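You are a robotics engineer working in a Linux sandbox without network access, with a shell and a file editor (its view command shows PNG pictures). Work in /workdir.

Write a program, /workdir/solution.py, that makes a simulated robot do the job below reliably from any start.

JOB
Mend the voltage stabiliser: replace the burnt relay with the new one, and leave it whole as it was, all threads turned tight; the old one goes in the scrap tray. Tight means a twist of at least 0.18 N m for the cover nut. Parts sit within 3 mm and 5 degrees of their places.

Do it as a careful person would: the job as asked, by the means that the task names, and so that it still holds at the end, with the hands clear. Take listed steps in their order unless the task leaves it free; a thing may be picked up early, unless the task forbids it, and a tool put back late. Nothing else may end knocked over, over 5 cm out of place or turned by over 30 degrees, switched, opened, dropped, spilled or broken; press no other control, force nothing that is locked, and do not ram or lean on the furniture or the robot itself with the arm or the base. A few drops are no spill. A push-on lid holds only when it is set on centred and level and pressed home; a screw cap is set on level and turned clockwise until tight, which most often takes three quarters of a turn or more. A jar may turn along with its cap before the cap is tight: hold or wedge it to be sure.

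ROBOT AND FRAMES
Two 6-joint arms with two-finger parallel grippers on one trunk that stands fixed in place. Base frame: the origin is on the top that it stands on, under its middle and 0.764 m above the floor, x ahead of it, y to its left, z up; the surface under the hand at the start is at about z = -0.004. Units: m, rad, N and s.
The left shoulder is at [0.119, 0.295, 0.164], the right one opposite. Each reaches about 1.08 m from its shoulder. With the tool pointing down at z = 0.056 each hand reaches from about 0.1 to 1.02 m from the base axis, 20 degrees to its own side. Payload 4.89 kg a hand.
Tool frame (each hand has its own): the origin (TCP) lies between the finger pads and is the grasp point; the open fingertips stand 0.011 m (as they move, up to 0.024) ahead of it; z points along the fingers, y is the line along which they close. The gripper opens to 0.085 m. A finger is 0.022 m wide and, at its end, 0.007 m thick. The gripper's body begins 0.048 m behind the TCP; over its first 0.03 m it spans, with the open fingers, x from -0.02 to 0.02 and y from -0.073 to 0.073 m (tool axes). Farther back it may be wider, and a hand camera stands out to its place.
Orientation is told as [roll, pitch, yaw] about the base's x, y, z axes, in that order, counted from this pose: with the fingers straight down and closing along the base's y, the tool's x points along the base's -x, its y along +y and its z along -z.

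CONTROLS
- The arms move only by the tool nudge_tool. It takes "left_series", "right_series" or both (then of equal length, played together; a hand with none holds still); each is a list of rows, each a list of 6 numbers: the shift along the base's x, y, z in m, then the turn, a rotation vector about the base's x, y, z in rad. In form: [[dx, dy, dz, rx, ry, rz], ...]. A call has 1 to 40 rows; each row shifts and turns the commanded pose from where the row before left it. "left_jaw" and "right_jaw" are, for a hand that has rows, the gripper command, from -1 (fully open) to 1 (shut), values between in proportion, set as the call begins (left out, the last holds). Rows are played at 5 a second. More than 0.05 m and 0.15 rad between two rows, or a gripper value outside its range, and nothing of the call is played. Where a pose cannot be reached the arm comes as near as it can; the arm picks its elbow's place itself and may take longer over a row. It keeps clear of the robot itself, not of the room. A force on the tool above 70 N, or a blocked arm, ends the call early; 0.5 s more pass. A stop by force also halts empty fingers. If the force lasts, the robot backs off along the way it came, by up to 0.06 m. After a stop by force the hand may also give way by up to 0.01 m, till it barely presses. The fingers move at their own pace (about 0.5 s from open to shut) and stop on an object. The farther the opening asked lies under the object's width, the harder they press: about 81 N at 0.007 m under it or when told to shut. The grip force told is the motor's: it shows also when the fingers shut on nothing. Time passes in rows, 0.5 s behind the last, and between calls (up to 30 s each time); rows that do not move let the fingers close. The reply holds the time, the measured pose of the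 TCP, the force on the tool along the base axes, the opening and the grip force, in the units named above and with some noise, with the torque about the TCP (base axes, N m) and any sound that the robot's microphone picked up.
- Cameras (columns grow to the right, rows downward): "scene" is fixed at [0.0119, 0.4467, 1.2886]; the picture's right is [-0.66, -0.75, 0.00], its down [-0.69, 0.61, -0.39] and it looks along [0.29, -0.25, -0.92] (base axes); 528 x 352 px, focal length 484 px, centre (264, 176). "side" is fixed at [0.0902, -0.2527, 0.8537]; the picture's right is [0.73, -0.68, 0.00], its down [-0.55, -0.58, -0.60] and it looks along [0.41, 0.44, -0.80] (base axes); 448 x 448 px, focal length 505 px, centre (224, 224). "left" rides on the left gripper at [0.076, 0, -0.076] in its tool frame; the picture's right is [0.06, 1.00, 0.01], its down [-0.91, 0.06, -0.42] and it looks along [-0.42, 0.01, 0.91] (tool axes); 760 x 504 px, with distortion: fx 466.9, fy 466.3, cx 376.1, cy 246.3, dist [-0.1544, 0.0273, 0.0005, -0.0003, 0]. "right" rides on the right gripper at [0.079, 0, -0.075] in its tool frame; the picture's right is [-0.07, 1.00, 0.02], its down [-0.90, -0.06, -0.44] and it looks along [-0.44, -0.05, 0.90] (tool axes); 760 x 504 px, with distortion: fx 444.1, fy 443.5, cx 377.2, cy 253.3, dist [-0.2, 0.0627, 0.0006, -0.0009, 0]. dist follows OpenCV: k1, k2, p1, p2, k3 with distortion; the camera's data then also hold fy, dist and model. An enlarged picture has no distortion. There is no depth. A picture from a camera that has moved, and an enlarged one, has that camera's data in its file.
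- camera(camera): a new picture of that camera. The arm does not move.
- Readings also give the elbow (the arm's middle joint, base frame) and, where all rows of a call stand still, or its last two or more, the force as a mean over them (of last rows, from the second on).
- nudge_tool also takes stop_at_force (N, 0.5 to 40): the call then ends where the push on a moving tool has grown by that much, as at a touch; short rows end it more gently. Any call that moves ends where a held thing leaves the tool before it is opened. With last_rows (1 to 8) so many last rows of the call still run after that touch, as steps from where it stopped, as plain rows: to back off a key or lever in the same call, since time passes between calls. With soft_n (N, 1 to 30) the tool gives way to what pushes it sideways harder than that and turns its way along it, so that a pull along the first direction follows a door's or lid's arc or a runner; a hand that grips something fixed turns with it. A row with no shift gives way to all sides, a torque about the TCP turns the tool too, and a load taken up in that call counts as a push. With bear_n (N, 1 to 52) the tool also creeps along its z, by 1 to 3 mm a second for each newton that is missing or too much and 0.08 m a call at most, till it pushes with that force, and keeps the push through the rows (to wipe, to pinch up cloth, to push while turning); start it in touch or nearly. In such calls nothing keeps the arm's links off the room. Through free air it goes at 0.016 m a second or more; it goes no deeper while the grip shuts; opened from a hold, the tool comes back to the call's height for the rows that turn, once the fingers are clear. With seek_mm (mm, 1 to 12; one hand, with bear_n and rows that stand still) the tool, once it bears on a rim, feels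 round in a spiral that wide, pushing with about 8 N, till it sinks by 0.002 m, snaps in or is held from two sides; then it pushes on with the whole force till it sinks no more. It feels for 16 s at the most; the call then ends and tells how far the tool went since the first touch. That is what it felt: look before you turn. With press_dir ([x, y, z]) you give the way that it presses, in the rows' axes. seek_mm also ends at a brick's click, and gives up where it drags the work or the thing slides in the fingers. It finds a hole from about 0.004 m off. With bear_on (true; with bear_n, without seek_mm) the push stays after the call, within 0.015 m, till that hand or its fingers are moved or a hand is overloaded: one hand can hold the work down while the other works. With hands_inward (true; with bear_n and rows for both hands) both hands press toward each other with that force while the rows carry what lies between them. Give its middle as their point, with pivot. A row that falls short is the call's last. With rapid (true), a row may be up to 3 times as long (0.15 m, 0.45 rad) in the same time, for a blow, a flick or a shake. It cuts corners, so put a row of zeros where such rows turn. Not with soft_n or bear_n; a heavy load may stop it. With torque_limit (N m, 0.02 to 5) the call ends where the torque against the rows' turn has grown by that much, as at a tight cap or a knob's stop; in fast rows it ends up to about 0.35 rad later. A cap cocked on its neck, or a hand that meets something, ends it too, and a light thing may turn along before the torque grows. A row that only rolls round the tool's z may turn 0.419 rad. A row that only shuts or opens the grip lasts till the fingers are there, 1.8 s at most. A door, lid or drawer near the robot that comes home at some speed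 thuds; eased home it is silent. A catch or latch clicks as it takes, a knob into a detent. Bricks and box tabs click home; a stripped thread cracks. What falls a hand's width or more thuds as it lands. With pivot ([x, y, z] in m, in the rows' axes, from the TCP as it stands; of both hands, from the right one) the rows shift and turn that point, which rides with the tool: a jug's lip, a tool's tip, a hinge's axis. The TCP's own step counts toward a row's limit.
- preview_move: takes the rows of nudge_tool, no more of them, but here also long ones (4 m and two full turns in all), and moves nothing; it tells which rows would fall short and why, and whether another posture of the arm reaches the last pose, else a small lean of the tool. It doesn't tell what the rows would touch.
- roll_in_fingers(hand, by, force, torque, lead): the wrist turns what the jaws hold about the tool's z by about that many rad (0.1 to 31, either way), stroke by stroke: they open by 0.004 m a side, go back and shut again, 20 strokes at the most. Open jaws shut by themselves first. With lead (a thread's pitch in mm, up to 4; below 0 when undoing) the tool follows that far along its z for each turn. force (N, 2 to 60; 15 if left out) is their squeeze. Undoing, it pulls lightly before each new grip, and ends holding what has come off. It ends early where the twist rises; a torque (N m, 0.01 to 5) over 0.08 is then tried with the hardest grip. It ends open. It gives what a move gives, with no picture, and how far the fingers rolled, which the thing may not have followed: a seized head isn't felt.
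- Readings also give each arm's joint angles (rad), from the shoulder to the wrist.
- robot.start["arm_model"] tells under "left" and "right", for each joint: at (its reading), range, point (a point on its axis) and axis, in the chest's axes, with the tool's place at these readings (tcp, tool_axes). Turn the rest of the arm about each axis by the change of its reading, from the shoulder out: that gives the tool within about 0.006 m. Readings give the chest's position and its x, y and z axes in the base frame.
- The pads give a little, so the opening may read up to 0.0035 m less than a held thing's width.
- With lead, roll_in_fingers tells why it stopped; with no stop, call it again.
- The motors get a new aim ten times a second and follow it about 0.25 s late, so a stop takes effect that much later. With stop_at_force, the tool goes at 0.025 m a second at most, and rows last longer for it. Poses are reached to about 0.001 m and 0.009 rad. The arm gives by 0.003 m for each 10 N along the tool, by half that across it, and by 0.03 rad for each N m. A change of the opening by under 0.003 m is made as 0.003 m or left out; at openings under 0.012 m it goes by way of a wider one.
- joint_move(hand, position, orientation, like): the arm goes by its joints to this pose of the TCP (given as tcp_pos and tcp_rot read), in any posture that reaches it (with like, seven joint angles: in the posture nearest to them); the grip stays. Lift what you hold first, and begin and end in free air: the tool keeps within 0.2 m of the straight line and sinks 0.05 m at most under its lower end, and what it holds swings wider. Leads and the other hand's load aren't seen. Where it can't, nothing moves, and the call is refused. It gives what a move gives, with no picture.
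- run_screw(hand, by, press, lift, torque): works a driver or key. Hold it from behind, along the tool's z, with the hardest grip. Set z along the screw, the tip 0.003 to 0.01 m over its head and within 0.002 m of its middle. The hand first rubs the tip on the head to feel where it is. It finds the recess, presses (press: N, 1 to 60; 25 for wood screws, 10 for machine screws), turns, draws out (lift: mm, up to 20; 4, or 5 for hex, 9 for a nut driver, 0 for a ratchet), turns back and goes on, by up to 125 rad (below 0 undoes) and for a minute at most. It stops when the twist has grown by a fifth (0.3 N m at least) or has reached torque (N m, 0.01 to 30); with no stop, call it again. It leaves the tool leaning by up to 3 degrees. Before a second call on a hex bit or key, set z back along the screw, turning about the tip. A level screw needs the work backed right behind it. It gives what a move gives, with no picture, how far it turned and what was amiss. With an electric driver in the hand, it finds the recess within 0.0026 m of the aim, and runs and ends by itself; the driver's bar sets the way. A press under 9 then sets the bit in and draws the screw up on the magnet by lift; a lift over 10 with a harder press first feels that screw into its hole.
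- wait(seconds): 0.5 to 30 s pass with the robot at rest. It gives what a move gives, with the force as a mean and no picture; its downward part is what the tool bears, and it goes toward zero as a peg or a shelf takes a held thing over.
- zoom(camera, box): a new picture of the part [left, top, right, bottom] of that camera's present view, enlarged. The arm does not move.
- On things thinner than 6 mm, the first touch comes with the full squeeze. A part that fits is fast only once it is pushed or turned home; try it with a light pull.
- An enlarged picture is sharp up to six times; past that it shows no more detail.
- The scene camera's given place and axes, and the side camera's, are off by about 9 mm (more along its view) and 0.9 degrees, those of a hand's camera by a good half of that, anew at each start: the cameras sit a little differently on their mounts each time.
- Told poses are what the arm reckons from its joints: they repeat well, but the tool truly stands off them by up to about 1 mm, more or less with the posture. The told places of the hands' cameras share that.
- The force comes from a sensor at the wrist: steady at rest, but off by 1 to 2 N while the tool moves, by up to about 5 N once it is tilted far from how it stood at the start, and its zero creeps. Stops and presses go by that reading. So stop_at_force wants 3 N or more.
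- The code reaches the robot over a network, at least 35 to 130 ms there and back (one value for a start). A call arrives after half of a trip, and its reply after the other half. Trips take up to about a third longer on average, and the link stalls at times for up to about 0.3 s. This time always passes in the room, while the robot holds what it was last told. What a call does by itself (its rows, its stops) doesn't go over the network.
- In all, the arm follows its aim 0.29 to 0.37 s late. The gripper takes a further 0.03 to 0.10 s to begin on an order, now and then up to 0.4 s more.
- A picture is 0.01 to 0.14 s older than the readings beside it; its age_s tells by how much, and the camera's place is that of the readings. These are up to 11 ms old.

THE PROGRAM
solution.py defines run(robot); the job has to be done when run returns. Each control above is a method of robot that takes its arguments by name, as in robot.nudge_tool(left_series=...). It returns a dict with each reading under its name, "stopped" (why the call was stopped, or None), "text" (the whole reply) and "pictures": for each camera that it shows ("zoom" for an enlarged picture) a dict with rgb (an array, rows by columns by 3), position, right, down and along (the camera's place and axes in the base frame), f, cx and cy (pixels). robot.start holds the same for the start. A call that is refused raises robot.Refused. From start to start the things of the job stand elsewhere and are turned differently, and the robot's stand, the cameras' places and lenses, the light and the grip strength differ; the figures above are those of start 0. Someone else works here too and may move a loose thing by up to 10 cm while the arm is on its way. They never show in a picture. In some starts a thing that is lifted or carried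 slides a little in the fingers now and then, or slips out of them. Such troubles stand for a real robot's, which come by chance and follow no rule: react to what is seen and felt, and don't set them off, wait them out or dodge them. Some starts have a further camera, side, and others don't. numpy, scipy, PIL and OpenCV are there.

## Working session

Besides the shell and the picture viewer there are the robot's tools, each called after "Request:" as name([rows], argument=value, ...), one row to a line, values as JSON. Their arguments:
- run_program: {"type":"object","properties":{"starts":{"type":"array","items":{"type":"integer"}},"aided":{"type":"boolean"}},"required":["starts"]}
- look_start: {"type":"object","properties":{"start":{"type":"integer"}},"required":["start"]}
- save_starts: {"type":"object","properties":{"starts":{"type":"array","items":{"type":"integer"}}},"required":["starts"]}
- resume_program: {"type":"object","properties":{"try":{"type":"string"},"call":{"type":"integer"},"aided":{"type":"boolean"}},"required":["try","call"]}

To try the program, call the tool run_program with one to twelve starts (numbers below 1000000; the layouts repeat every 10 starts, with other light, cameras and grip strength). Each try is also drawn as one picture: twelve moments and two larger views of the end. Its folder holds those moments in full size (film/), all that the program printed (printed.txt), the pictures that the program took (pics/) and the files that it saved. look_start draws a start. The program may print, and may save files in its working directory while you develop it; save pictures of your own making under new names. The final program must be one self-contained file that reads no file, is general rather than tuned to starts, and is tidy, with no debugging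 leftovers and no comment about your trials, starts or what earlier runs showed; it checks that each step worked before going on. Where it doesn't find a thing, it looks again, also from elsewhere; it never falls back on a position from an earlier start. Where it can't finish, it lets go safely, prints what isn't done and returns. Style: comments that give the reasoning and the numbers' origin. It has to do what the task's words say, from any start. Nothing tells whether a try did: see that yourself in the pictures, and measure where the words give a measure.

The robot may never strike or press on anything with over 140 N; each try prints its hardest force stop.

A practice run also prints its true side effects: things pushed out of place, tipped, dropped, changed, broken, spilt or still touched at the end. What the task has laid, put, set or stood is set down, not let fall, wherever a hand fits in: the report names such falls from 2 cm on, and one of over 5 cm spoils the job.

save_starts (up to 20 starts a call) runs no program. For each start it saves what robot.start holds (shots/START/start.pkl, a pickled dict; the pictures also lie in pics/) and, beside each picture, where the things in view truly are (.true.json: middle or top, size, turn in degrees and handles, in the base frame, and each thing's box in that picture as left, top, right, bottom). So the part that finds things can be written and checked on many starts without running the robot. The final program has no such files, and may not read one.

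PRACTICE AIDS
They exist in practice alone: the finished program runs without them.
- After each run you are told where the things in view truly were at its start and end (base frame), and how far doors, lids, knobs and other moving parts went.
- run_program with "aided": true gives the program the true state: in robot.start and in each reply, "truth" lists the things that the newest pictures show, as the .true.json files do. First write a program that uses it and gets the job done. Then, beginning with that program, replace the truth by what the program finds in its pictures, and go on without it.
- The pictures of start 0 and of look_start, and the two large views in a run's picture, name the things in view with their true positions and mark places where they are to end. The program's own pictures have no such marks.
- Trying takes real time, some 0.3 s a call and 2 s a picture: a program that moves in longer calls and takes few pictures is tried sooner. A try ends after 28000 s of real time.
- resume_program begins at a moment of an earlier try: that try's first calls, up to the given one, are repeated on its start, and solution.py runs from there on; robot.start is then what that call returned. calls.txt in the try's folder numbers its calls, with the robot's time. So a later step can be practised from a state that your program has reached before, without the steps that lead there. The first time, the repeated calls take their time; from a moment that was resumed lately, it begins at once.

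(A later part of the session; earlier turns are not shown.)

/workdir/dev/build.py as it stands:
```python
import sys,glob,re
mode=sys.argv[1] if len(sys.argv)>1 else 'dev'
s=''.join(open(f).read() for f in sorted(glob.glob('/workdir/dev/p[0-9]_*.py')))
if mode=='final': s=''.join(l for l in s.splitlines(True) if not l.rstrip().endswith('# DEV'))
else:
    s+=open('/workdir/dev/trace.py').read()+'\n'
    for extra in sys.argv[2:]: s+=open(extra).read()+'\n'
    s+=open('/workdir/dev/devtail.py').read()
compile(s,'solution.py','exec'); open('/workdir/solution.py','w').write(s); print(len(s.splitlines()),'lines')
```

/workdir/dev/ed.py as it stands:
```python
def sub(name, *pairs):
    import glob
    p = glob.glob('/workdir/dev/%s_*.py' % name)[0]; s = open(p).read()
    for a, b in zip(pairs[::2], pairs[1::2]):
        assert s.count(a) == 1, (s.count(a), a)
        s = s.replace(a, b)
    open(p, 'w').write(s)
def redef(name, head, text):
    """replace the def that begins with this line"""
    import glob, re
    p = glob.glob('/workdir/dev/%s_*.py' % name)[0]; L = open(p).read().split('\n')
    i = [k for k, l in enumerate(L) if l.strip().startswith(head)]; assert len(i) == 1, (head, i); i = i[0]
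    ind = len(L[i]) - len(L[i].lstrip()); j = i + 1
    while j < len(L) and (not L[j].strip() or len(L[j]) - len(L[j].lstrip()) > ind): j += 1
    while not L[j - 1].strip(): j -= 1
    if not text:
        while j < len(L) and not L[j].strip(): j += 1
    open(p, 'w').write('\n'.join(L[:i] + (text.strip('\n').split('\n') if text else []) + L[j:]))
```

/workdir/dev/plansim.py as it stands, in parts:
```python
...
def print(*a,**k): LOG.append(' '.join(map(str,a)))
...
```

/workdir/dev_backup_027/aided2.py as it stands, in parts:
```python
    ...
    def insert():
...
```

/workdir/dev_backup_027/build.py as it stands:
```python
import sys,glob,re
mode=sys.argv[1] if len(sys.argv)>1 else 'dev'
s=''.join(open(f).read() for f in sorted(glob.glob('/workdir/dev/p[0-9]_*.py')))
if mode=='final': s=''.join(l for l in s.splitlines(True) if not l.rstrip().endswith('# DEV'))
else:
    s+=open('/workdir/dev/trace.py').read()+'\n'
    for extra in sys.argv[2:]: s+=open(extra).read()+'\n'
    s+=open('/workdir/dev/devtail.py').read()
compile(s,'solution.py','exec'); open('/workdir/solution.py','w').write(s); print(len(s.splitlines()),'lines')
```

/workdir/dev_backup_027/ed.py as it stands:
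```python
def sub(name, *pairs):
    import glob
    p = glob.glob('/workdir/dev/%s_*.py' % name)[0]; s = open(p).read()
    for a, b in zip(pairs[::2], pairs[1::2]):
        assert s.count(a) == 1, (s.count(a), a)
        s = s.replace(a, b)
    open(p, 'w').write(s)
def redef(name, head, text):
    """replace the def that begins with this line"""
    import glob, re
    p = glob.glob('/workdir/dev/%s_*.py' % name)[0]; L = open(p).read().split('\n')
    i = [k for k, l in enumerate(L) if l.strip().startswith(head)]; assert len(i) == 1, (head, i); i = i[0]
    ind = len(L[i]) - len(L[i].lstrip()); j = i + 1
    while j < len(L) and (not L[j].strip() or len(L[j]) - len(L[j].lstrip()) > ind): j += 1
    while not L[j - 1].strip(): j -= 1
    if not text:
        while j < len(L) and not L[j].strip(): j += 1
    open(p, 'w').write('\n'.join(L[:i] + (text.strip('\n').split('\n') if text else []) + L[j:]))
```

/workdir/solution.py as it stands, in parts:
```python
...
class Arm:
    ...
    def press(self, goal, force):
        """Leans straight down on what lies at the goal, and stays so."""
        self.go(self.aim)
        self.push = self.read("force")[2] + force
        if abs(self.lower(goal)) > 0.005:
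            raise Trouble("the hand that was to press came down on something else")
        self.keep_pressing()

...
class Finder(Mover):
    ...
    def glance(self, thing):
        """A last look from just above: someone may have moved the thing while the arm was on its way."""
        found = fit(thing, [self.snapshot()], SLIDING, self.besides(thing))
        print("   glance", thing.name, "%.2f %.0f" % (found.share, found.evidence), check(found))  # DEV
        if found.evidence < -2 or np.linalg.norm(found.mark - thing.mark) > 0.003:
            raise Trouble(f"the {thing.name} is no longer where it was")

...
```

Request:
run_program(starts=[80,81,82,83,84,85,86,107,88,89], aided=true)

```text
start 80: the program ran to its end; ended at 865 s after 440 calls; force stops 0; side effects: none; picture: runs/043_start80/film.png
truly, at the start (base frame, m): stabiliser chassis middle [0.412, 0.147, 0.042], turned -110.0 degrees; stabiliser cover middle [0.412, 0.147, 0.052], turned -110.0 degrees; new relay middle [0.315, -0.08, 0.009], turned -75.0 degrees; cover nut middle [0.451, 0.133, 0.084], turned -110.0 degrees; scrap top [0.364, 0.345, 0.0], turned -91.0 degrees; stabiliser leaflet middle [0.688, 0.032, 0.128], turned -90.0 degrees; white lamp wire middle [0.776, 0.795, 0.206]; scrap tray middle [0.364, 0.345, 0.01], turned -91.0 degrees
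truly, at the end (base frame, m): stabiliser chassis middle [0.412, 0.145, 0.042], turned -115.0 degrees; stabiliser cover middle [0.412, 0.145, 0.052], turned -115.0 degrees; new relay middle [0.38, 0.111, 0.04], turned 67.0 degrees; cover nut middle [0.448, 0.128, 0.084], turned 55.0 degrees; burnt relay middle [0.365, 0.347, 0.021], turned -112.0 degrees; scrap top [0.364, 0.345, 0.0], turned -91.0 degrees; white lamp wire middle [0.776, 0.795, 0.206]; scrap tray middle [0.364, 0.345, 0.01], turned -91.0 degrees
Setback: the cover slipped out of the fingers. | The stabiliser is mended.

start 81: the program ran to its end; ended at 838 s after 436 calls; force stops 0; side effects: none; picture: runs/043_start81/film.png
truly, at the start (base frame, m): stabiliser chassis middle [0.401, 0.114, 0.036], turned -83.0 degrees; stabiliser cover middle [0.401, 0.114, 0.046], turned -83.0 degrees; new relay middle [0.321, -0.072, 0.004], turned -105.0 degrees; cover nut middle [0.441, 0.118, 0.079], turned -109.0 degrees; scrap top [0.28, 0.369, -0.005], turned -70.0 degrees; stabiliser leaflet middle [0.661, 0.241, 0.123], turned -84.0 degrees; scrap tray middle [0.28, 0.369, 0.005], turned -70.0 degrees; white lamp wire middle [0.73, 0.823, 0.201]
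truly, at the end (base frame, m): stabiliser chassis middle [0.4, 0.114, 0.036], turned -83.0 degrees; stabiliser cover middle [0.401, 0.113, 0.046], turned -83.0 degrees; new relay middle [0.39, 0.07, 0.035], turned -83.0 degrees; cover nut middle [0.44, 0.119, 0.078], turned -36.0 degrees; burnt relay middle [0.278, 0.371, 0.016], turned -123.0 degrees; scrap top [0.281, 0.369, -0.005], turned -70.0 degrees; white lamp wire middle [0.73, 0.823, 0.201]
The stabiliser is mended.

start 82: the program ran to its end; ended at 982 s after 483 calls; force stops 0; side effects: none; picture: runs/043_start82/film.png
truly, at the start (base frame, m): stabiliser chassis middle [0.423, 0.108, 0.043], turned -108.0 degrees; stabiliser cover middle [0.423, 0.108, 0.053], turned -108.0 degrees; new relay middle [0.309, -0.086, 0.01], turned -104.0 degrees; cover nut middle [0.463, 0.095, 0.086], turned -108.0 degrees; scrap top [0.373, 0.336, 0.0], turned -85.0 degrees; stabiliser leaflet middle [0.685, -0.006, 0.129], turned -106.0 degrees; scrap tray middle [0.373, 0.336, 0.01], turned -85.0 degrees
truly, at the end (base frame, m): stabiliser chassis middle [0.421, 0.106, 0.043], turned -108.0 degrees; stabiliser cover middle [0.421, 0.105, 0.053], turned -108.0 degrees; new relay middle [0.393, 0.068, 0.041], turned -109.0 degrees; cover nut middle [0.46, 0.093, 0.086], turned 44.0 degrees; burnt relay middle [0.372, 0.337, 0.022], turned -99.0 degrees; scrap top [0.373, 0.336, 0.0], turned -85.0 degrees; scrap tray middle [0.373, 0.336, 0.01], turned -85.0 degrees
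The stabiliser is mended.

start 83: the program ran to its end; ended at 1074 s after 541 calls; force stops 0; side effects: none; picture: runs/043_start83/film.png
truly, at the start (base frame, m): stabiliser chassis middle [0.35, 0.203, 0.041], turned -79.0 degrees; stabiliser cover middle [0.35, 0.203, 0.051], turned -79.0 degrees; new relay middle [0.297, -0.048, 0.01], turned -88.0 degrees; cover nut middle [0.389, 0.21, 0.083], turned -79.0 degrees; scrap top [0.208, 0.375, 0.001], turned -76.0 degrees; scrap tray middle [0.208, 0.375, 0.012], turned -76.0 degrees; stabiliser leaflet middle [0.651, 0.175, 0.129], turned -87.0 degrees
truly, at the end (base frame, m): stabiliser chassis middle [0.349, 0.205, 0.041], turned -78.0 degrees; stabiliser cover middle [0.35, 0.205, 0.051], turned -78.0 degrees; new relay middle [0.343, 0.161, 0.039], turned -78.0 degrees; cover nut middle [0.387, 0.213, 0.083], turned 93.0 degrees; burnt relay middle [0.203, 0.376, 0.022], turned 151.0 degrees; scrap top [0.208, 0.375, 0.001], turned -76.0 degrees; white lamp wire middle [0.64, 0.889, 0.207]; old tape strip middle [0.277, -0.363, -0.001]
Setback: the new relay is no longer where it was. | The stabiliser is mended.

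start 84: the program ran to its end; ended at 872 s after 423 calls; force stops 0; side effects: none; picture: runs/043_start84/film.png
truly, at the start (base frame, m): stabiliser chassis middle [0.322, 0.217, 0.045], turned -115.0 degrees; stabiliser cover middle [0.322, 0.217, 0.055], turned -115.0 degrees; new relay middle [0.281, -0.044, 0.011], turned -95.0 degrees; cover nut middle [0.36, 0.199, 0.088], turned -115.0 degrees; scrap top [0.202, 0.388, 0.001], turned -91.0 degrees; scrap tray middle [0.202, 0.388, 0.013], turned -91.0 degrees; white lamp wire middle [0.659, 0.898, 0.207]; stabiliser leaflet middle [0.642, 0.111, 0.13], turned -64.0 degrees
truly, at the end (base frame, m): stabiliser chassis middle [0.321, 0.217, 0.045], turned -116.0 degrees; stabiliser cover middle [0.321, 0.217, 0.055], turned -116.0 degrees; new relay middle [0.288, 0.183, 0.042], turned -115.0 degrees; cover nut middle [0.359, 0.199, 0.088], turned 149.0 degrees; burnt relay middle [0.209, 0.389, 0.024], turned 165.0 degrees; scrap top [0.202, 0.388, 0.001], turned -91.0 degrees; white lamp wire middle [0.659, 0.898, 0.207]
The stabiliser is mended.

start 85: the program ran to its end; ended at 804 s after 421 calls; force stops 0; side effects: none; picture: runs/043_start85/film.png
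truly, at the start (base frame, m): stabiliser chassis middle [0.307, 0.16, 0.036], turned -71.0 degrees; stabiliser cover middle [0.307, 0.16, 0.046], turned -71.0 degrees; new relay middle [0.278, -0.096, 0.004], turned -49.0 degrees; cover nut middle [0.345, 0.172, 0.078], turned -154.0 degrees; scrap top [0.213, 0.376, -0.005], turned -70.0 degrees; stabiliser leaflet middle [0.521, 0.196, 0.123], turned -68.0 degrees; white lamp wire middle [0.572, 0.853, 0.201]
truly, at the end (base frame, m): stabiliser chassis middle [0.31, 0.159, 0.036], turned -74.0 degrees; stabiliser cover middle [0.311, 0.16, 0.046], turned -74.0 degrees; new relay middle [0.308, 0.115, 0.034], turned -74.0 degrees; cover nut middle [0.348, 0.17, 0.077], turned 75.0 degrees; burnt relay middle [0.213, 0.376, 0.016], turned 179.0 degrees; scrap top [0.213, 0.376, -0.005], turned -70.0 degrees; white lamp wire middle [0.572, 0.853, 0.201]
The stabiliser is mended.

start 86: the program ran to its end; ended at 946 s after 465 calls; force stops 0; side effects: none; picture: runs/043_start86/film.png
truly, at the start (base frame, m): stabiliser chassis middle [0.313, 0.0, 0.039], turned -64.0 degrees; stabiliser cover middle [0.313, 0.0, 0.049], turned -64.0 degrees; new relay middle [0.187, -0.133, 0.007], turned -95.0 degrees; cover nut middle [0.348, 0.018, 0.08], turned -64.0 degrees; scrap top [0.326, 0.288, -0.002], turned -101.0 degrees; stabiliser leaflet middle [0.531, -0.105, 0.127], turned -106.0 degrees; scrap tray middle [0.326, 0.288, 0.009], turned -101.0 degrees; white lamp wire middle [0.843, 0.596, 0.205]
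truly, at the end (base frame, m): stabiliser chassis middle [0.317, -0.003, 0.039], turned -64.0 degrees; stabiliser cover middle [0.317, -0.004, 0.049], turned -64.0 degrees; new relay middle [0.323, -0.046, 0.037], turned -64.0 degrees; cover nut middle [0.352, 0.015, 0.08], turned -27.0 degrees; burnt relay middle [0.327, 0.289, 0.019], turned -84.0 degrees; scrap top [0.326, 0.288, -0.002], turned -101.0 degrees; stabiliser leaflet middle [0.531, -0.105, 0.127], turned -106.0 degrees; white lamp wire middle [0.843, 0.596, 0.205]; taped tail of the lead middle [0.636, 0.735, -0.003]
The stabiliser is mended.

start 107: the program ran to its end; ended at 902 s after 456 calls; force stops 0; side effects: none; picture: runs/043_start107/film.png
truly, at the start (base frame, m): stabiliser chassis middle [0.428, 0.08, 0.044], turned -94.0 degrees; stabiliser cover middle [0.428, 0.08, 0.054], turned -94.0 degrees; new relay middle [0.321, -0.063, 0.013], turned -92.0 degrees; cover nut middle [0.467, 0.077, 0.087], turned 11.0 degrees; scrap top [0.374, 0.353, 0.004], turned -70.0 degrees; stabiliser leaflet middle [0.637, -0.025, 0.133], turned -84.0 degrees; scrap tray middle [0.374, 0.353, 0.015], turned -70.0 degrees
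truly, at the end (base frame, m): stabiliser chassis middle [0.427, 0.08, 0.044], turned -96.0 degrees; stabiliser cover middle [0.428, 0.079, 0.054], turned -96.0 degrees; new relay middle [0.409, 0.04, 0.043], turned -94.0 degrees; cover nut middle [0.466, 0.076, 0.085], turned 42.0 degrees; burnt relay middle [0.374, 0.353, 0.025], turned -85.0 degrees; scrap top [0.374, 0.353, 0.004], turned -70.0 degrees; scrap tray middle [0.374, 0.353, 0.015], turned -70.0 degrees; stabiliser leaflet middle [0.637, -0.025, 0.133], turned -84.0 degrees
Setback: the new relay slipped out of the fingers. | The stabiliser is mended.

start 88: the program ran to its end; ended at 995 s after 525 calls; force stops 0; side effects: none; picture: runs/043_start88/film.png
truly, at the start (base frame, m): stabiliser chassis middle [0.45, 0.085, 0.044], turned -126.0 degrees; stabiliser cover middle [0.45, 0.085, 0.054], turned -126.0 degrees; new relay middle [0.305, -0.128, 0.012], turned -73.0 degrees; cover nut middle [0.482, 0.062, 0.086], turned 49.0 degrees; scrap top [0.432, 0.3, 0.003], turned -115.0 degrees; stabiliser leaflet middle [0.698, 0.003, 0.131], turned -85.0 degrees; scrap tray middle [0.432, 0.3, 0.014], turned -115.0 degrees; white lamp wire middle [0.873, 0.688, 0.209]
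truly, at the end (base frame, m): stabiliser chassis middle [0.45, 0.085, 0.044], turned -127.0 degrees; stabiliser cover middle [0.45, 0.084, 0.054], turned -127.0 degrees; new relay middle [0.413, 0.059, 0.042], turned 54.0 degrees; cover nut middle [0.482, 0.061, 0.085], turned 74.0 degrees; burnt relay middle [0.434, 0.301, 0.024], turned -117.0 degrees; scrap top [0.432, 0.3, 0.003], turned -115.0 degrees
Setback: the cover is no longer where it was. | Setback: the cover slipped out of the fingers. | The stabiliser is mended.

start 89: the program ran to its end; ended at 1026 s after 535 calls; force stops 0; side effects: none; picture: runs/043_start89/film.png
truly, at the start (base frame, m): stabiliser chassis middle [0.39, 0.149, 0.039], turned -80.0 degrees; stabiliser cover middle [0.39, 0.149, 0.049], turned -80.0 degrees; new relay middle [0.335, -0.039, 0.005], turned -107.0 degrees; cover nut middle [0.431, 0.156, 0.083], turned 88.0 degrees; scrap top [0.271, 0.387, -0.005], turned -89.0 degrees; stabiliser leaflet middle [0.677, 0.198, 0.124], turned -88.0 degrees; scrap tray middle [0.271, 0.387, 0.006], turned -89.0 degrees
truly, at the end (base frame, m): stabiliser chassis middle [0.39, 0.147, 0.039], turned -81.0 degrees; stabiliser cover middle [0.391, 0.147, 0.049], turned -81.0 degrees; new relay middle [0.382, 0.101, 0.037], turned -81.0 degrees; cover nut middle [0.431, 0.154, 0.082], turned 42.0 degrees; burnt relay middle [0.266, 0.388, 0.018], turned -170.0 degrees; scrap top [0.271, 0.387, -0.005], turned -89.0 degrees; white lamp wire middle [0.775, 0.81, 0.202]; scrap tray middle [0.271, 0.387, 0.006], turned -89.0 degrees
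The stabiliser is mended.
```

```bash
cd /workdir && for r in runs/043_*; do echo -n "${r: -8} "; grep -h "glance chassis" $r/trace.txt | sed 's/   glance chassis//; s/@.*ERR//; s/truetilt.*//' | tr '\n' '|'; grep -h twists $r/trace.txt | tail -1; done; python dev/build.py final && cp solution.py tmp/final_v2.py && diff tmp/final_v1.py solution.py; grep -n -i "DEV\|truth\|open(\|pickle\|start [0-9]" solution.py; awk 'length>120' solution.py | wc -l; python -m pyflakes solution.py 2>&1 | head
```

```text
start107  0.81 149  [ 0.2  0.6 -0.5] yaw -0.1 | 0.90 150  [ 0.  -0.1 -0.2] yaw 0.4 |   twists 0.0 [0.15 0.34 0.36] gap 0.0
_start80  0.83 155  [-0.2 -0.1 -0.6] yaw 0.3 | 0.87 136  [ 0.2 -0.4 -0.3] yaw 0.6 |   twists -0.03 [0.27 0.33 0.39] gap 0.1
_start81  0.79 142  [-0.8  0.7 -0.2] yaw -0.3 | 0.84 134  [-0.7  1.3 -0.3] yaw -0.1 |   twists -0.02 [0.36 0.56] gap 0.0
_start82  0.81 160  [ 0.6  2.  -0.8] yaw 0.1 | 0.88 133  [ 0.1  0.8 -0.5] yaw -0.1 |   twists 0.03 [0.23 0.28 0.38 0.45] gap 0.0
_start83  0.80 146  [-0.9 -0.2  0.9] yaw 0.4 | 0.89 143  [-1.4 -0.4  0.9] yaw 0.5 |   twists 0.01 [0.27 0.42 0.49] gap 0.0
_start84  0.85 160  [-0.2  1.  -1.3] yaw -0.2 | 0.86 128  [-0.4  0.5 -1. ] yaw -0.2 |   twists 0.02 [0.3  0.33 0.41] gap 0.5
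_start85  0.74 129  [-0.3 -0.4 -0.6] yaw -0.5 | 0.85 139  [-0.5  0.2 -0.4] yaw -0.5 |   twists -0.02 [0.22 0.27 0.44 0.56] gap 0.0
_start86  0.77 133  [ 1.   0.6 -0.5] yaw 0.2 | 0.88 132  [ 0.2  0.7 -0.5] yaw -0.5 |   twists 0.03 [0.16 0.25 0.34 0.43] gap 0.0
_start88  0.85 171  [ 0.9  0.2 -0.6] yaw 0.4 | 0.88 141  [ 0.7 -0.  -0.4] yaw 0.5 |   twists 0.02 [0.28 0.37 0.44] gap 0.0
_start89  0.77 137  [-1.   0.4 -0.8] yaw 0.0 | 0.89 140  [-1.1  0.4 -0.7] yaw 0.1 |   twists -0.01 [0.19 0.26 0.39 0.48] gap 0.0
1736 lines
1610a1611
>         self.glance(self.chassis)
1673a1675
>             self.glance(self.chassis)
0
python3.13: No module named pyflakes
```

```bash
cd /workdir && python - <<'E'
import sys; sys.path.insert(0,'dev')
from ed import sub
sub('p8', """        self.glance(self.chassis)
        self.right.press(goal, 32)
""", """        self.glance(self.chassis, slack=0.008)  # from so flat an angle, 1 mm in height looks like a shift of up to 3
        self.right.press(goal, 32)
""")
sub('p6', "def glance(self, thing):", "def glance(self, thing, slack=0.003):",
    "np.linalg.norm(found.mark - thing.mark) > 0.003:", "np.linalg.norm(found.mark - thing.mark) > slack:")
E
python dev/build.py final && cp solution.py tmp/final_v2.py && diff tmp/final_v1.py solution.py; awk 'length>120' solution.py | wc -l; ls runs | sed 's/.*start//' | sort -n | uniq | tail -5 | tr '\n' ' '
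```

```text
1736 lines
1104c1104
<     def glance(self, thing):
---
>     def glance(self, thing, slack=0.003):
1107c1107
<         if found.evidence < -2 or np.linalg.norm(found.mark - thing.mark) > 0.003:
---
>         if found.evidence < -2 or np.linalg.norm(found.mark - thing.mark) > slack:
1610a1611
>         self.glance(self.chassis, slack=0.008)  # from so flat an angle, 1 mm in height looks like a shift of up to 3
1673a1675
>             self.glance(self.chassis)
0
87 88 89 97 107 
```

Request:
run_program(starts=[5110,6221,7332,8443,9554,10665,11776,12887,13998,14109,215,316])

```text
start 5110: the program ran to its end; ended at 981 s after 508 calls; force stops 0; side effects: none; picture: runs/044_start5110/film.png
truly, at the start (base frame, m): stabiliser chassis middle [0.413, 0.147, 0.042], turned -110.0 degrees; stabiliser cover middle [0.412, 0.147, 0.052], turned -110.0 degrees; new relay middle [0.314, -0.081, 0.009], turned -75.0 degrees; cover nut middle [0.451, 0.133, 0.084], turned -110.0 degrees; scrap top [0.364, 0.345, 0.0], turned -91.0 degrees; stabiliser leaflet middle [0.688, 0.032, 0.128], turned -90.0 degrees; white lamp wire middle [0.777, 0.795, 0.206]; scrap tray middle [0.364, 0.345, 0.01], turned -91.0 degrees
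truly, at the end (base frame, m): stabiliser chassis middle [0.413, 0.143, 0.042], turned -112.0 degrees; stabiliser cover middle [0.414, 0.142, 0.052], turned -112.0 degrees; new relay middle [0.383, 0.108, 0.04], turned -112.0 degrees; cover nut middle [0.451, 0.127, 0.084], turned 65.0 degrees; burnt relay middle [0.364, 0.347, 0.021], turned -111.0 degrees; scrap top [0.364, 0.345, 0.0], turned -91.0 degrees; white lamp wire middle [0.777, 0.795, 0.206]; scrap tray middle [0.364, 0.345, 0.01], turned -91.0 degrees
Setback: the cover is no longer where it was.
The stabiliser is mended.

start 6221: the program ran to its end; ended at 822 s after 442 calls; force stops 0; side effects: none; picture: runs/044_start6221/film.png
truly, at the start (base frame, m): stabiliser chassis middle [0.401, 0.114, 0.036], turned -83.0 degrees; stabiliser cover middle [0.401, 0.114, 0.046], turned -83.0 degrees; new relay middle [0.321, -0.072, 0.004], turned -105.0 degrees; cover nut middle [0.441, 0.118, 0.079], turned -109.0 degrees; scrap top [0.28, 0.369, -0.005], turned -70.0 degrees; stabiliser leaflet middle [0.661, 0.241, 0.123], turned -84.0 degrees; scrap tray middle [0.28, 0.369, 0.005], turned -70.0 degrees; white lamp wire middle [0.73, 0.823, 0.201]
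truly, at the end (base frame, m): stabiliser chassis middle [0.401, 0.112, 0.036], turned -84.0 degrees; stabiliser cover middle [0.401, 0.111, 0.046], turned -84.0 degrees; new relay middle [0.391, 0.068, 0.035], turned -83.0 degrees; cover nut middle [0.441, 0.117, 0.078], turned -94.0 degrees; burnt relay middle [0.279, 0.37, 0.016], turned -103.0 degrees; scrap top [0.281, 0.369, -0.005], turned -70.0 degrees; white lamp wire middle [0.73, 0.823, 0.201]
The stabiliser is mended.

start 7332: the program ran to its end; ended at 875 s after 444 calls; force stops 0; side effects: none; picture: runs/044_start7332/film.png
truly, at the start (base frame, m): stabiliser chassis middle [0.423, 0.108, 0.043], turned -108.0 degrees; stabiliser cover middle [0.423, 0.108, 0.053], turned -108.0 degrees; new relay middle [0.309, -0.086, 0.01], turned -104.0 degrees; cover nut middle [0.463, 0.095, 0.086], turned -108.0 degrees; scrap top [0.373, 0.336, 0.0], turned -85.0 degrees; stabiliser leaflet middle [0.685, -0.006, 0.129], turned -106.0 degrees; scrap tray middle [0.373, 0.336, 0.01], turned -85.0 degrees; white lamp wire middle [0.896, 0.689, 0.206]; taped tail of the lead middle [0.738, 0.788, -0.001]
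truly, at the end (base frame, m): stabiliser chassis middle [0.425, 0.107, 0.043], turned -109.0 degrees; stabiliser cover middle [0.426, 0.107, 0.053], turned -109.0 degrees; new relay middle [0.396, 0.07, 0.041], turned -109.0 degrees; cover nut middle [0.464, 0.093, 0.086], turned 66.0 degrees; burnt relay middle [0.374, 0.336, 0.022], turned -99.0 degrees; scrap top [0.373, 0.336, 0.0], turned -85.0 degrees; scrap tray middle [0.373, 0.336, 0.01], turned -85.0 degrees
The stabiliser is mended.

start 8443: the program ran to its end; ended at 997 s after 513 calls; force stops 0; side effects: none; picture: runs/044_start8443/film.png
truly, at the start (base frame, m): stabiliser chassis middle [0.35, 0.203, 0.041], turned -79.0 degrees; stabiliser cover middle [0.35, 0.203, 0.051], turned -79.0 degrees; new relay middle [0.297, -0.048, 0.01], turned -88.0 degrees; cover nut middle [0.389, 0.21, 0.083], turned -79.0 degrees; scrap tray middle [0.208, 0.375, 0.012], turned -76.0 degrees
truly, at the end (base frame, m): stabiliser chassis middle [0.352, 0.203, 0.041], turned -79.0 degrees; stabiliser cover middle [0.353, 0.203, 0.051], turned -79.0 degrees; new relay middle [0.346, 0.158, 0.04], turned -79.0 degrees; cover nut middle [0.391, 0.21, 0.083], turned 38.0 degrees; burnt relay middle [0.206, 0.375, 0.022], turned 151.0 degrees; scrap top [0.208, 0.375, 0.001], turned -76.0 degrees; white lamp wire middle [0.64, 0.889, 0.207]; old tape strip middle [0.277, -0.363, -0.001]
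The stabiliser is mended.

start 9554: the program ran to its end; ended at 952 s after 478 calls; force stops 0; side effects: none; picture: runs/044_start9554/film.png
truly, at the start (base frame, m): stabiliser chassis middle [0.322, 0.217, 0.045], turned -115.0 degrees; stabiliser cover middle [0.322, 0.217, 0.055], turned -115.0 degrees; new relay middle [0.281, -0.044, 0.011], turned -95.0 degrees; cover nut middle [0.36, 0.199, 0.088], turned -115.0 degrees; stabiliser leaflet middle [0.642, 0.111, 0.13], turned -64.0 degrees; white lamp wire middle [0.659, 0.898, 0.207]; scrap tray middle [0.202, 0.388, 0.013], turned -91.0 degrees
truly, at the end (base frame, m): stabiliser chassis middle [0.319, 0.214, 0.045], turned -116.0 degrees; stabiliser cover middle [0.319, 0.214, 0.055], turned -116.0 degrees; new relay middle [0.286, 0.18, 0.042], turned -115.0 degrees; cover nut middle [0.357, 0.196, 0.088], turned -161.0 degrees; burnt relay middle [0.207, 0.391, 0.024], turned 175.0 degrees; scrap top [0.202, 0.388, 0.001], turned -91.0 degrees; white lamp wire middle [0.659, 0.898, 0.207]
Setback: the cover slipped out of the fingers.
The stabiliser is mended.

start 10665: the program ran to its end; ended at 804 s after 424 calls; force stops 0; side effects: none; picture: runs/044_start10665/film.png
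truly, at the start (base frame, m): stabiliser chassis middle [0.307, 0.16, 0.036], turned -71.0 degrees; stabiliser cover middle [0.307, 0.16, 0.046], turned -71.0 degrees; new relay middle [0.278, -0.096, 0.004], turned -49.0 degrees; cover nut middle [0.345, 0.172, 0.078], turned -154.0 degrees; stabiliser leaflet middle [0.521, 0.196, 0.123], turned -68.0 degrees; white lamp wire middle [0.572, 0.853, 0.201]; scrap tray middle [0.213, 0.376, 0.005], turned -70.0 degrees
truly, at the end (base frame, m): stabiliser chassis middle [0.307, 0.158, 0.036], turned -73.0 degrees; stabiliser cover middle [0.308, 0.157, 0.046], turned -73.0 degrees; new relay middle [0.305, 0.113, 0.035], turned 109.0 degrees; cover nut middle [0.344, 0.169, 0.077], turned 45.0 degrees; burnt relay middle [0.212, 0.38, 0.016], turned 179.0 degrees; scrap top [0.213, 0.376, -0.005], turned -70.0 degrees; white lamp wire middle [0.572, 0.853, 0.201]
The stabiliser is mended.

start 11776: the program ran to its end; ended at 1201 s after 588 calls; force stops 0; side effects: none; picture: runs/044_start11776/film.png
truly, at the start (base frame, m): stabiliser chassis middle [0.313, 0.0, 0.039], turned -64.0 degrees; stabiliser cover middle [0.313, 0.0, 0.049], turned -64.0 degrees; new relay middle [0.187, -0.133, 0.007], turned -95.0 degrees; cover nut middle [0.348, 0.018, 0.08], turned -64.0 degrees; scrap top [0.326, 0.288, -0.002], turned -101.0 degrees; stabiliser leaflet middle [0.531, -0.105, 0.127], turned -106.0 degrees; white lamp wire middle [0.843, 0.596, 0.205]; scrap tray middle [0.326, 0.288, 0.009], turned -101.0 degrees
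truly, at the end (base frame, m): stabiliser chassis middle [0.292, 0.073, 0.039], turned -64.0 degrees; stabiliser cover middle [0.294, 0.073, 0.049], turned -64.0 degrees; new relay middle [0.298, 0.029, 0.037], turned -64.0 degrees; cover nut middle [0.328, 0.091, 0.08], turned 145.0 degrees; burnt relay middle [0.327, 0.288, 0.019], turned -102.0 degrees; scrap top [0.326, 0.288, -0.002], turned -101.0 degrees; stabiliser leaflet middle [0.531, -0.105, 0.127], turned -106.0 degrees; white lamp wire middle [0.843, 0.596, 0.205]; taped tail of the lead middle [0.636, 0.735, -0.003]
Setback: the new relay slipped out of the fingers.
Setback: the cover slipped out of the fingers.
Setback: the chassis is no longer where it was.
The stabiliser is mended.

start 12887: the program ran to its end; ended at 894 s after 454 calls; force stops 0; side effects: none; picture: runs/044_start12887/film.png
truly, at the start (base frame, m): stabiliser chassis middle [0.428, 0.08, 0.044], turned -94.0 degrees; stabiliser cover middle [0.428, 0.08, 0.054], turned -94.0 degrees; new relay middle [0.321, -0.063, 0.013], turned -92.0 degrees; cover nut middle [0.467, 0.077, 0.087], turned 11.0 degrees; scrap top [0.373, 0.353, 0.004], turned -70.0 degrees; stabiliser leaflet middle [0.637, -0.025, 0.133], turned -84.0 degrees; scrap tray middle [0.373, 0.353, 0.015], turned -70.0 degrees
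truly, at the end (base frame, m): stabiliser chassis middle [0.429, 0.079, 0.044], turned -95.0 degrees; stabiliser cover middle [0.43, 0.078, 0.054], turned -95.0 degrees; cover nut middle [0.468, 0.075, 0.085], turned 35.0 degrees; burnt relay middle [0.375, 0.356, 0.025], turned -145.0 degrees; scrap top [0.373, 0.353, 0.004], turned -70.0 degrees; stabiliser leaflet middle [0.637, -0.025, 0.133], turned -84.0 degrees; scrap tray middle [0.373, 0.353, 0.015], turned -70.0 degrees
The stabiliser is mended.

start 13998: the program ran to its end; ended at 855 s after 432 calls; force stops 0; side effects: none; picture: runs/044_start13998/film.png
truly, at the start (base frame, m): stabiliser chassis middle [0.45, 0.085, 0.044], turned -126.0 degrees; stabiliser cover middle [0.45, 0.085, 0.054], turned -126.0 degrees; new relay middle [0.305, -0.128, 0.012], turned -73.0 degrees; cover nut middle [0.482, 0.062, 0.086], turned 49.0 degrees; scrap top [0.432, 0.3, 0.003], turned -115.0 degrees; stabiliser leaflet middle [0.698, 0.003, 0.131], turned -85.0 degrees; scrap tray middle [0.432, 0.3, 0.014], turned -115.0 degrees
truly, at the end (base frame, m): stabiliser chassis middle [0.45, 0.083, 0.044], turned -130.0 degrees; stabiliser cover middle [0.451, 0.083, 0.054], turned -130.0 degrees; new relay middle [0.411, 0.06, 0.042], turned 52.0 degrees; cover nut middle [0.48, 0.058, 0.085], turned 69.0 degrees; burnt relay middle [0.434, 0.301, 0.024], turned -117.0 degrees; scrap top [0.432, 0.3, 0.003], turned -115.0 degrees
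The stabiliser is mended.

start 14109: the program ran to its end; ended at 968 s after 497 calls; force stops 0; side effects: none; picture: runs/044_start14109/film.png
truly, at the start (base frame, m): stabiliser chassis middle [0.39, 0.149, 0.039], turned -80.0 degrees; stabiliser cover middle [0.39, 0.149, 0.049], turned -80.0 degrees; new relay middle [0.335, -0.039, 0.005], turned -107.0 degrees; cover nut middle [0.431, 0.156, 0.083], turned 88.0 degrees; scrap top [0.271, 0.387, -0.005], turned -89.0 degrees; stabiliser leaflet middle [0.677, 0.198, 0.124], turned -88.0 degrees; white lamp wire middle [0.775, 0.81, 0.202]; scrap tray middle [0.271, 0.387, 0.006], turned -89.0 degrees; taped tail of the lead middle [0.576, 0.879, -0.006]
truly, at the end (base frame, m): stabiliser chassis middle [0.39, 0.149, 0.039], turned -79.0 degrees; stabiliser cover middle [0.391, 0.148, 0.049], turned -79.0 degrees; new relay middle [0.384, 0.102, 0.037], turned -79.0 degrees; cover nut middle [0.431, 0.156, 0.082], turned 67.0 degrees; burnt relay middle [0.27, 0.388, 0.018], turned -180.0 degrees; scrap top [0.271, 0.387, -0.005], turned -89.0 degrees; white lamp wire middle [0.775, 0.81, 0.202]; scrap tray middle [0.271, 0.387, 0.006], turned -89.0 degrees
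The stabiliser is mended.

start 215: the program ran to its end; ended at 815 s after 421 calls; force stops 0; side effects: none; picture: runs/044_start215/film.png
truly, at the start (base frame, m): stabiliser chassis middle [0.307, 0.16, 0.036], turned -71.0 degrees; stabiliser cover middle [0.307, 0.16, 0.046], turned -71.0 degrees; new relay middle [0.278, -0.096, 0.004], turned -49.0 degrees; cover nut middle [0.345, 0.172, 0.078], turned -154.0 degrees; scrap top [0.213, 0.376, -0.005], turned -70.0 degrees; stabiliser leaflet middle [0.521, 0.196, 0.123], turned -68.0 degrees; scrap tray middle [0.213, 0.376, 0.005], turned -70.0 degrees
truly, at the end (base frame, m): stabiliser chassis middle [0.308, 0.159, 0.036], turned -71.0 degrees; stabiliser cover middle [0.31, 0.159, 0.046], turned -71.0 degrees; new relay middle [0.308, 0.114, 0.034], turned 108.0 degrees; cover nut middle [0.346, 0.172, 0.077], turned 11.0 degrees; burnt relay middle [0.209, 0.378, 0.016], turned 179.0 degrees; scrap top [0.213, 0.376, -0.005], turned -70.0 degrees; white lamp wire middle [0.572, 0.853, 0.201]
The stabiliser is mended.

start 316: the program ran to its end; ended at 936 s after 477 calls; force stops 0; side effects: none; picture: runs/044_start316/film.png
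truly, at the start (base frame, m): stabiliser chassis middle [0.313, 0.0, 0.039], turned -64.0 degrees; stabiliser cover middle [0.313, 0.0, 0.049], turned -64.0 degrees; new relay middle [0.187, -0.133, 0.007], turned -95.0 degrees; cover nut middle [0.348, 0.018, 0.08], turned -64.0 degrees; scrap top [0.326, 0.288, -0.002], turned -101.0 degrees; stabiliser leaflet middle [0.531, -0.105, 0.127], turned -106.0 degrees; white lamp wire middle [0.843, 0.596, 0.205]; scrap tray middle [0.326, 0.288, 0.009], turned -101.0 degrees
truly, at the end (base frame, m): stabiliser chassis middle [0.313, 0.003, 0.039], turned -62.0 degrees; stabiliser cover middle [0.314, 0.003, 0.049], turned -62.0 degrees; new relay middle [0.32, -0.041, 0.038], turned -60.0 degrees; cover nut middle [0.347, 0.022, 0.08], turned -10.0 degrees; burnt relay middle [0.327, 0.289, 0.019], turned -83.0 degrees; scrap top [0.327, 0.288, -0.002], turned -101.0 degrees; stabiliser leaflet middle [0.531, -0.105, 0.127], turned -106.0 degrees; white lamp wire middle [0.843, 0.596, 0.205]; taped tail of the lead middle [0.636, 0.735, -0.003]
The stabiliser is mended.
```

```bash
cd /workdir && python - <<'E'
import numpy as np, glob, cv2
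# true end poses: chassis xy, yaw, cover xy, relay xy, relay yaw, nut xy
R={5110:(413,143,-112,414,142,383,108,-112,451,127),6221:(401,112,-84,401,111,391,68,-83,441,117),7332:(425,107,-109,426,107,396,70,-109,464,93),
8443:(352,203,-79,353,203,346,158,-79,391,210),9554:(319,214,-116,319,214,286,180,-115,357,196),10665:(307,158,-73,308,157,305,113,109,344,169),
11776:(292,73,-64,294,73,298,29,-64,328,91),13998:(450,83,-130,451,83,411,60,52,480,58),14109:(390,149,-79,391,148,384,102,-79,431,156),
215:(308,159,-71,310,159,308,114,108,346,172),316:(313,3,-62,314,3,320,-41,-60,347,22)}
for s,(x,y,a,*r) in R.items():
    c,n=np.cos(np.radians(a)),np.sin(np.radians(a)); f=lambda u,v:'(%5.1f %5.1f)'%(c*(u-x)+n*(v-y),-n*(u-x)+c*(v-y))
    print(s,'cover',f(*r[:2]),'relay',f(*r[2:4]),(r[4]-a+90)%180-90,'nut',f(*r[5:]))
rows=[]
for s,n in ((12887,30),(11776,48)):
    F=sorted(glob.glob(f'runs/044_start{s}/pics/*right.png')); print(len(F))
    ims=[cv2.putText(cv2.resize(cv2.imread(f),(240,159),interpolation=cv2.INTER_AREA),f'{s} '+f.split('/')[-1][:3],(3,14),0,0.5,(0,255,0),1) for f in F[-n:][:18 if s==12887 else 24]]
    rows+=[np.hstack(ims[k:k+6]) for k in range(0,len(ims),6)]
cv2.imwrite('tmp/m.png',np.vstack(rows))
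E
```

```text
5110 cover (  0.6   1.3) relay ( 43.7 -14.7) 0 nut (  0.6  41.2)
6221 cover (  1.0  -0.1) relay ( 42.7 -14.5) 1 nut ( -0.8  40.3)
7332 cover ( -0.3   0.9) relay ( 44.4 -15.4) 0 nut (  0.5  41.4)
8443 cover (  0.2   1.0) relay ( 43.0 -14.5) 0 nut (  0.6  39.6)
9554 cover ( -0.0   0.0) relay ( 45.0 -14.8) 1 nut ( -0.5  42.0)
10665 cover (  1.2   0.7) relay ( 42.4 -15.1) 2 nut (  0.3  38.6)
11776 cover (  0.9   1.8) relay ( 42.2 -13.9) 0 nut ( -0.4  40.2)
13998 cover ( -0.6   0.8) relay ( 42.7 -15.1) 2 nut ( -0.1  39.1)
14109 cover (  1.2   0.8) relay ( 45.0 -14.9) 0 nut (  1.0  41.6)
215 cover (  0.7   1.9) relay ( 42.5 -14.7) -1 nut (  0.1  40.2)
316 cover (  0.5   0.9) relay ( 42.1 -14.5) 2 nut ( -0.8  38.9)
83
109
```

View /workdir/tmp/m.png

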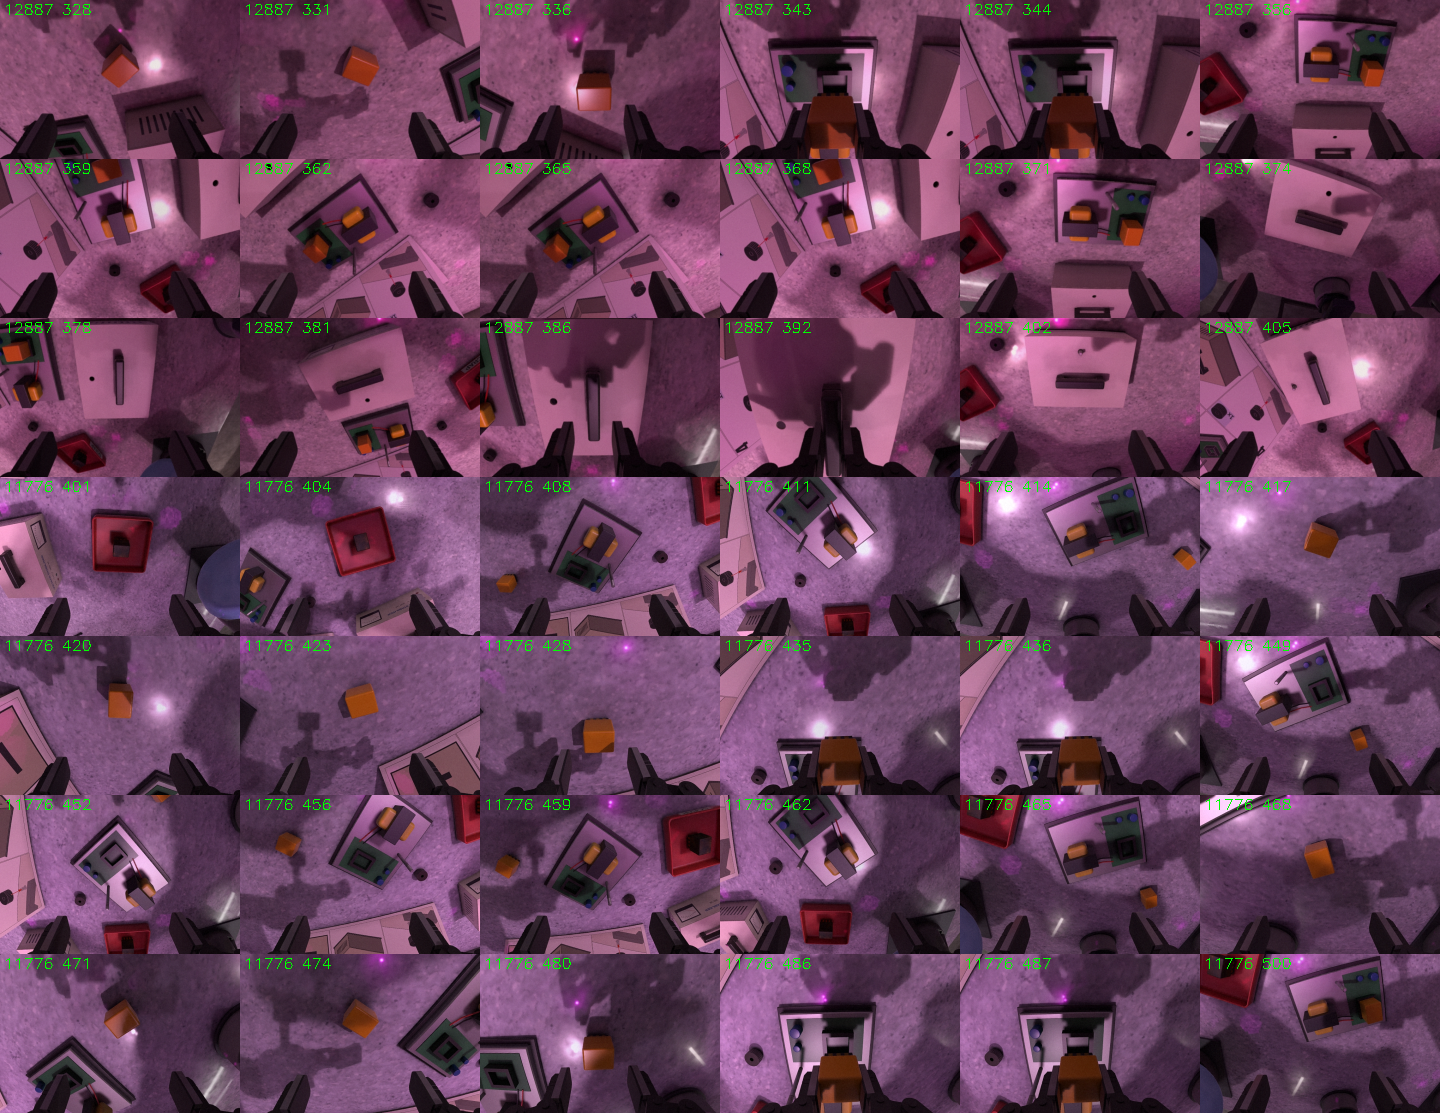

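View /workdir/runs/044_start11776/film.png

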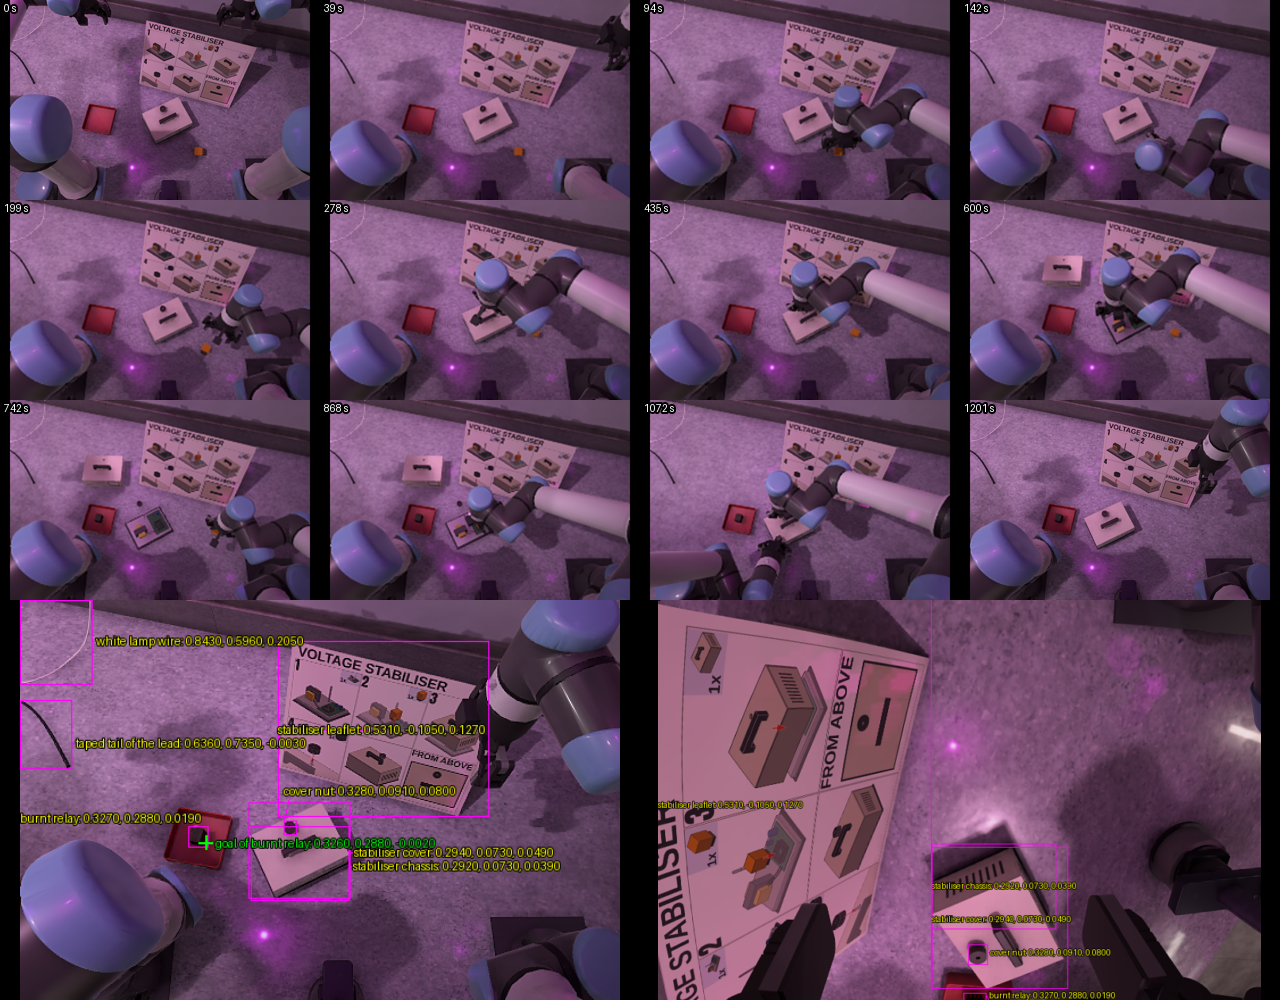

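```bash
cd /workdir && cmp solution.py runs/044_start316/solution.py && echo "solution.py is the tested file"; grep -c "# DEV\|truth\|open(\|pickle" solution.py; grep -n "print(" solution.py
```

```text
solution.py is the tested file
0
1699:                print(f"Setback: {trouble}.")
1736:    print("Not done: " + "; ".join(name for name, _ in steps) + "." if steps else "The stabiliser is mended.")
```

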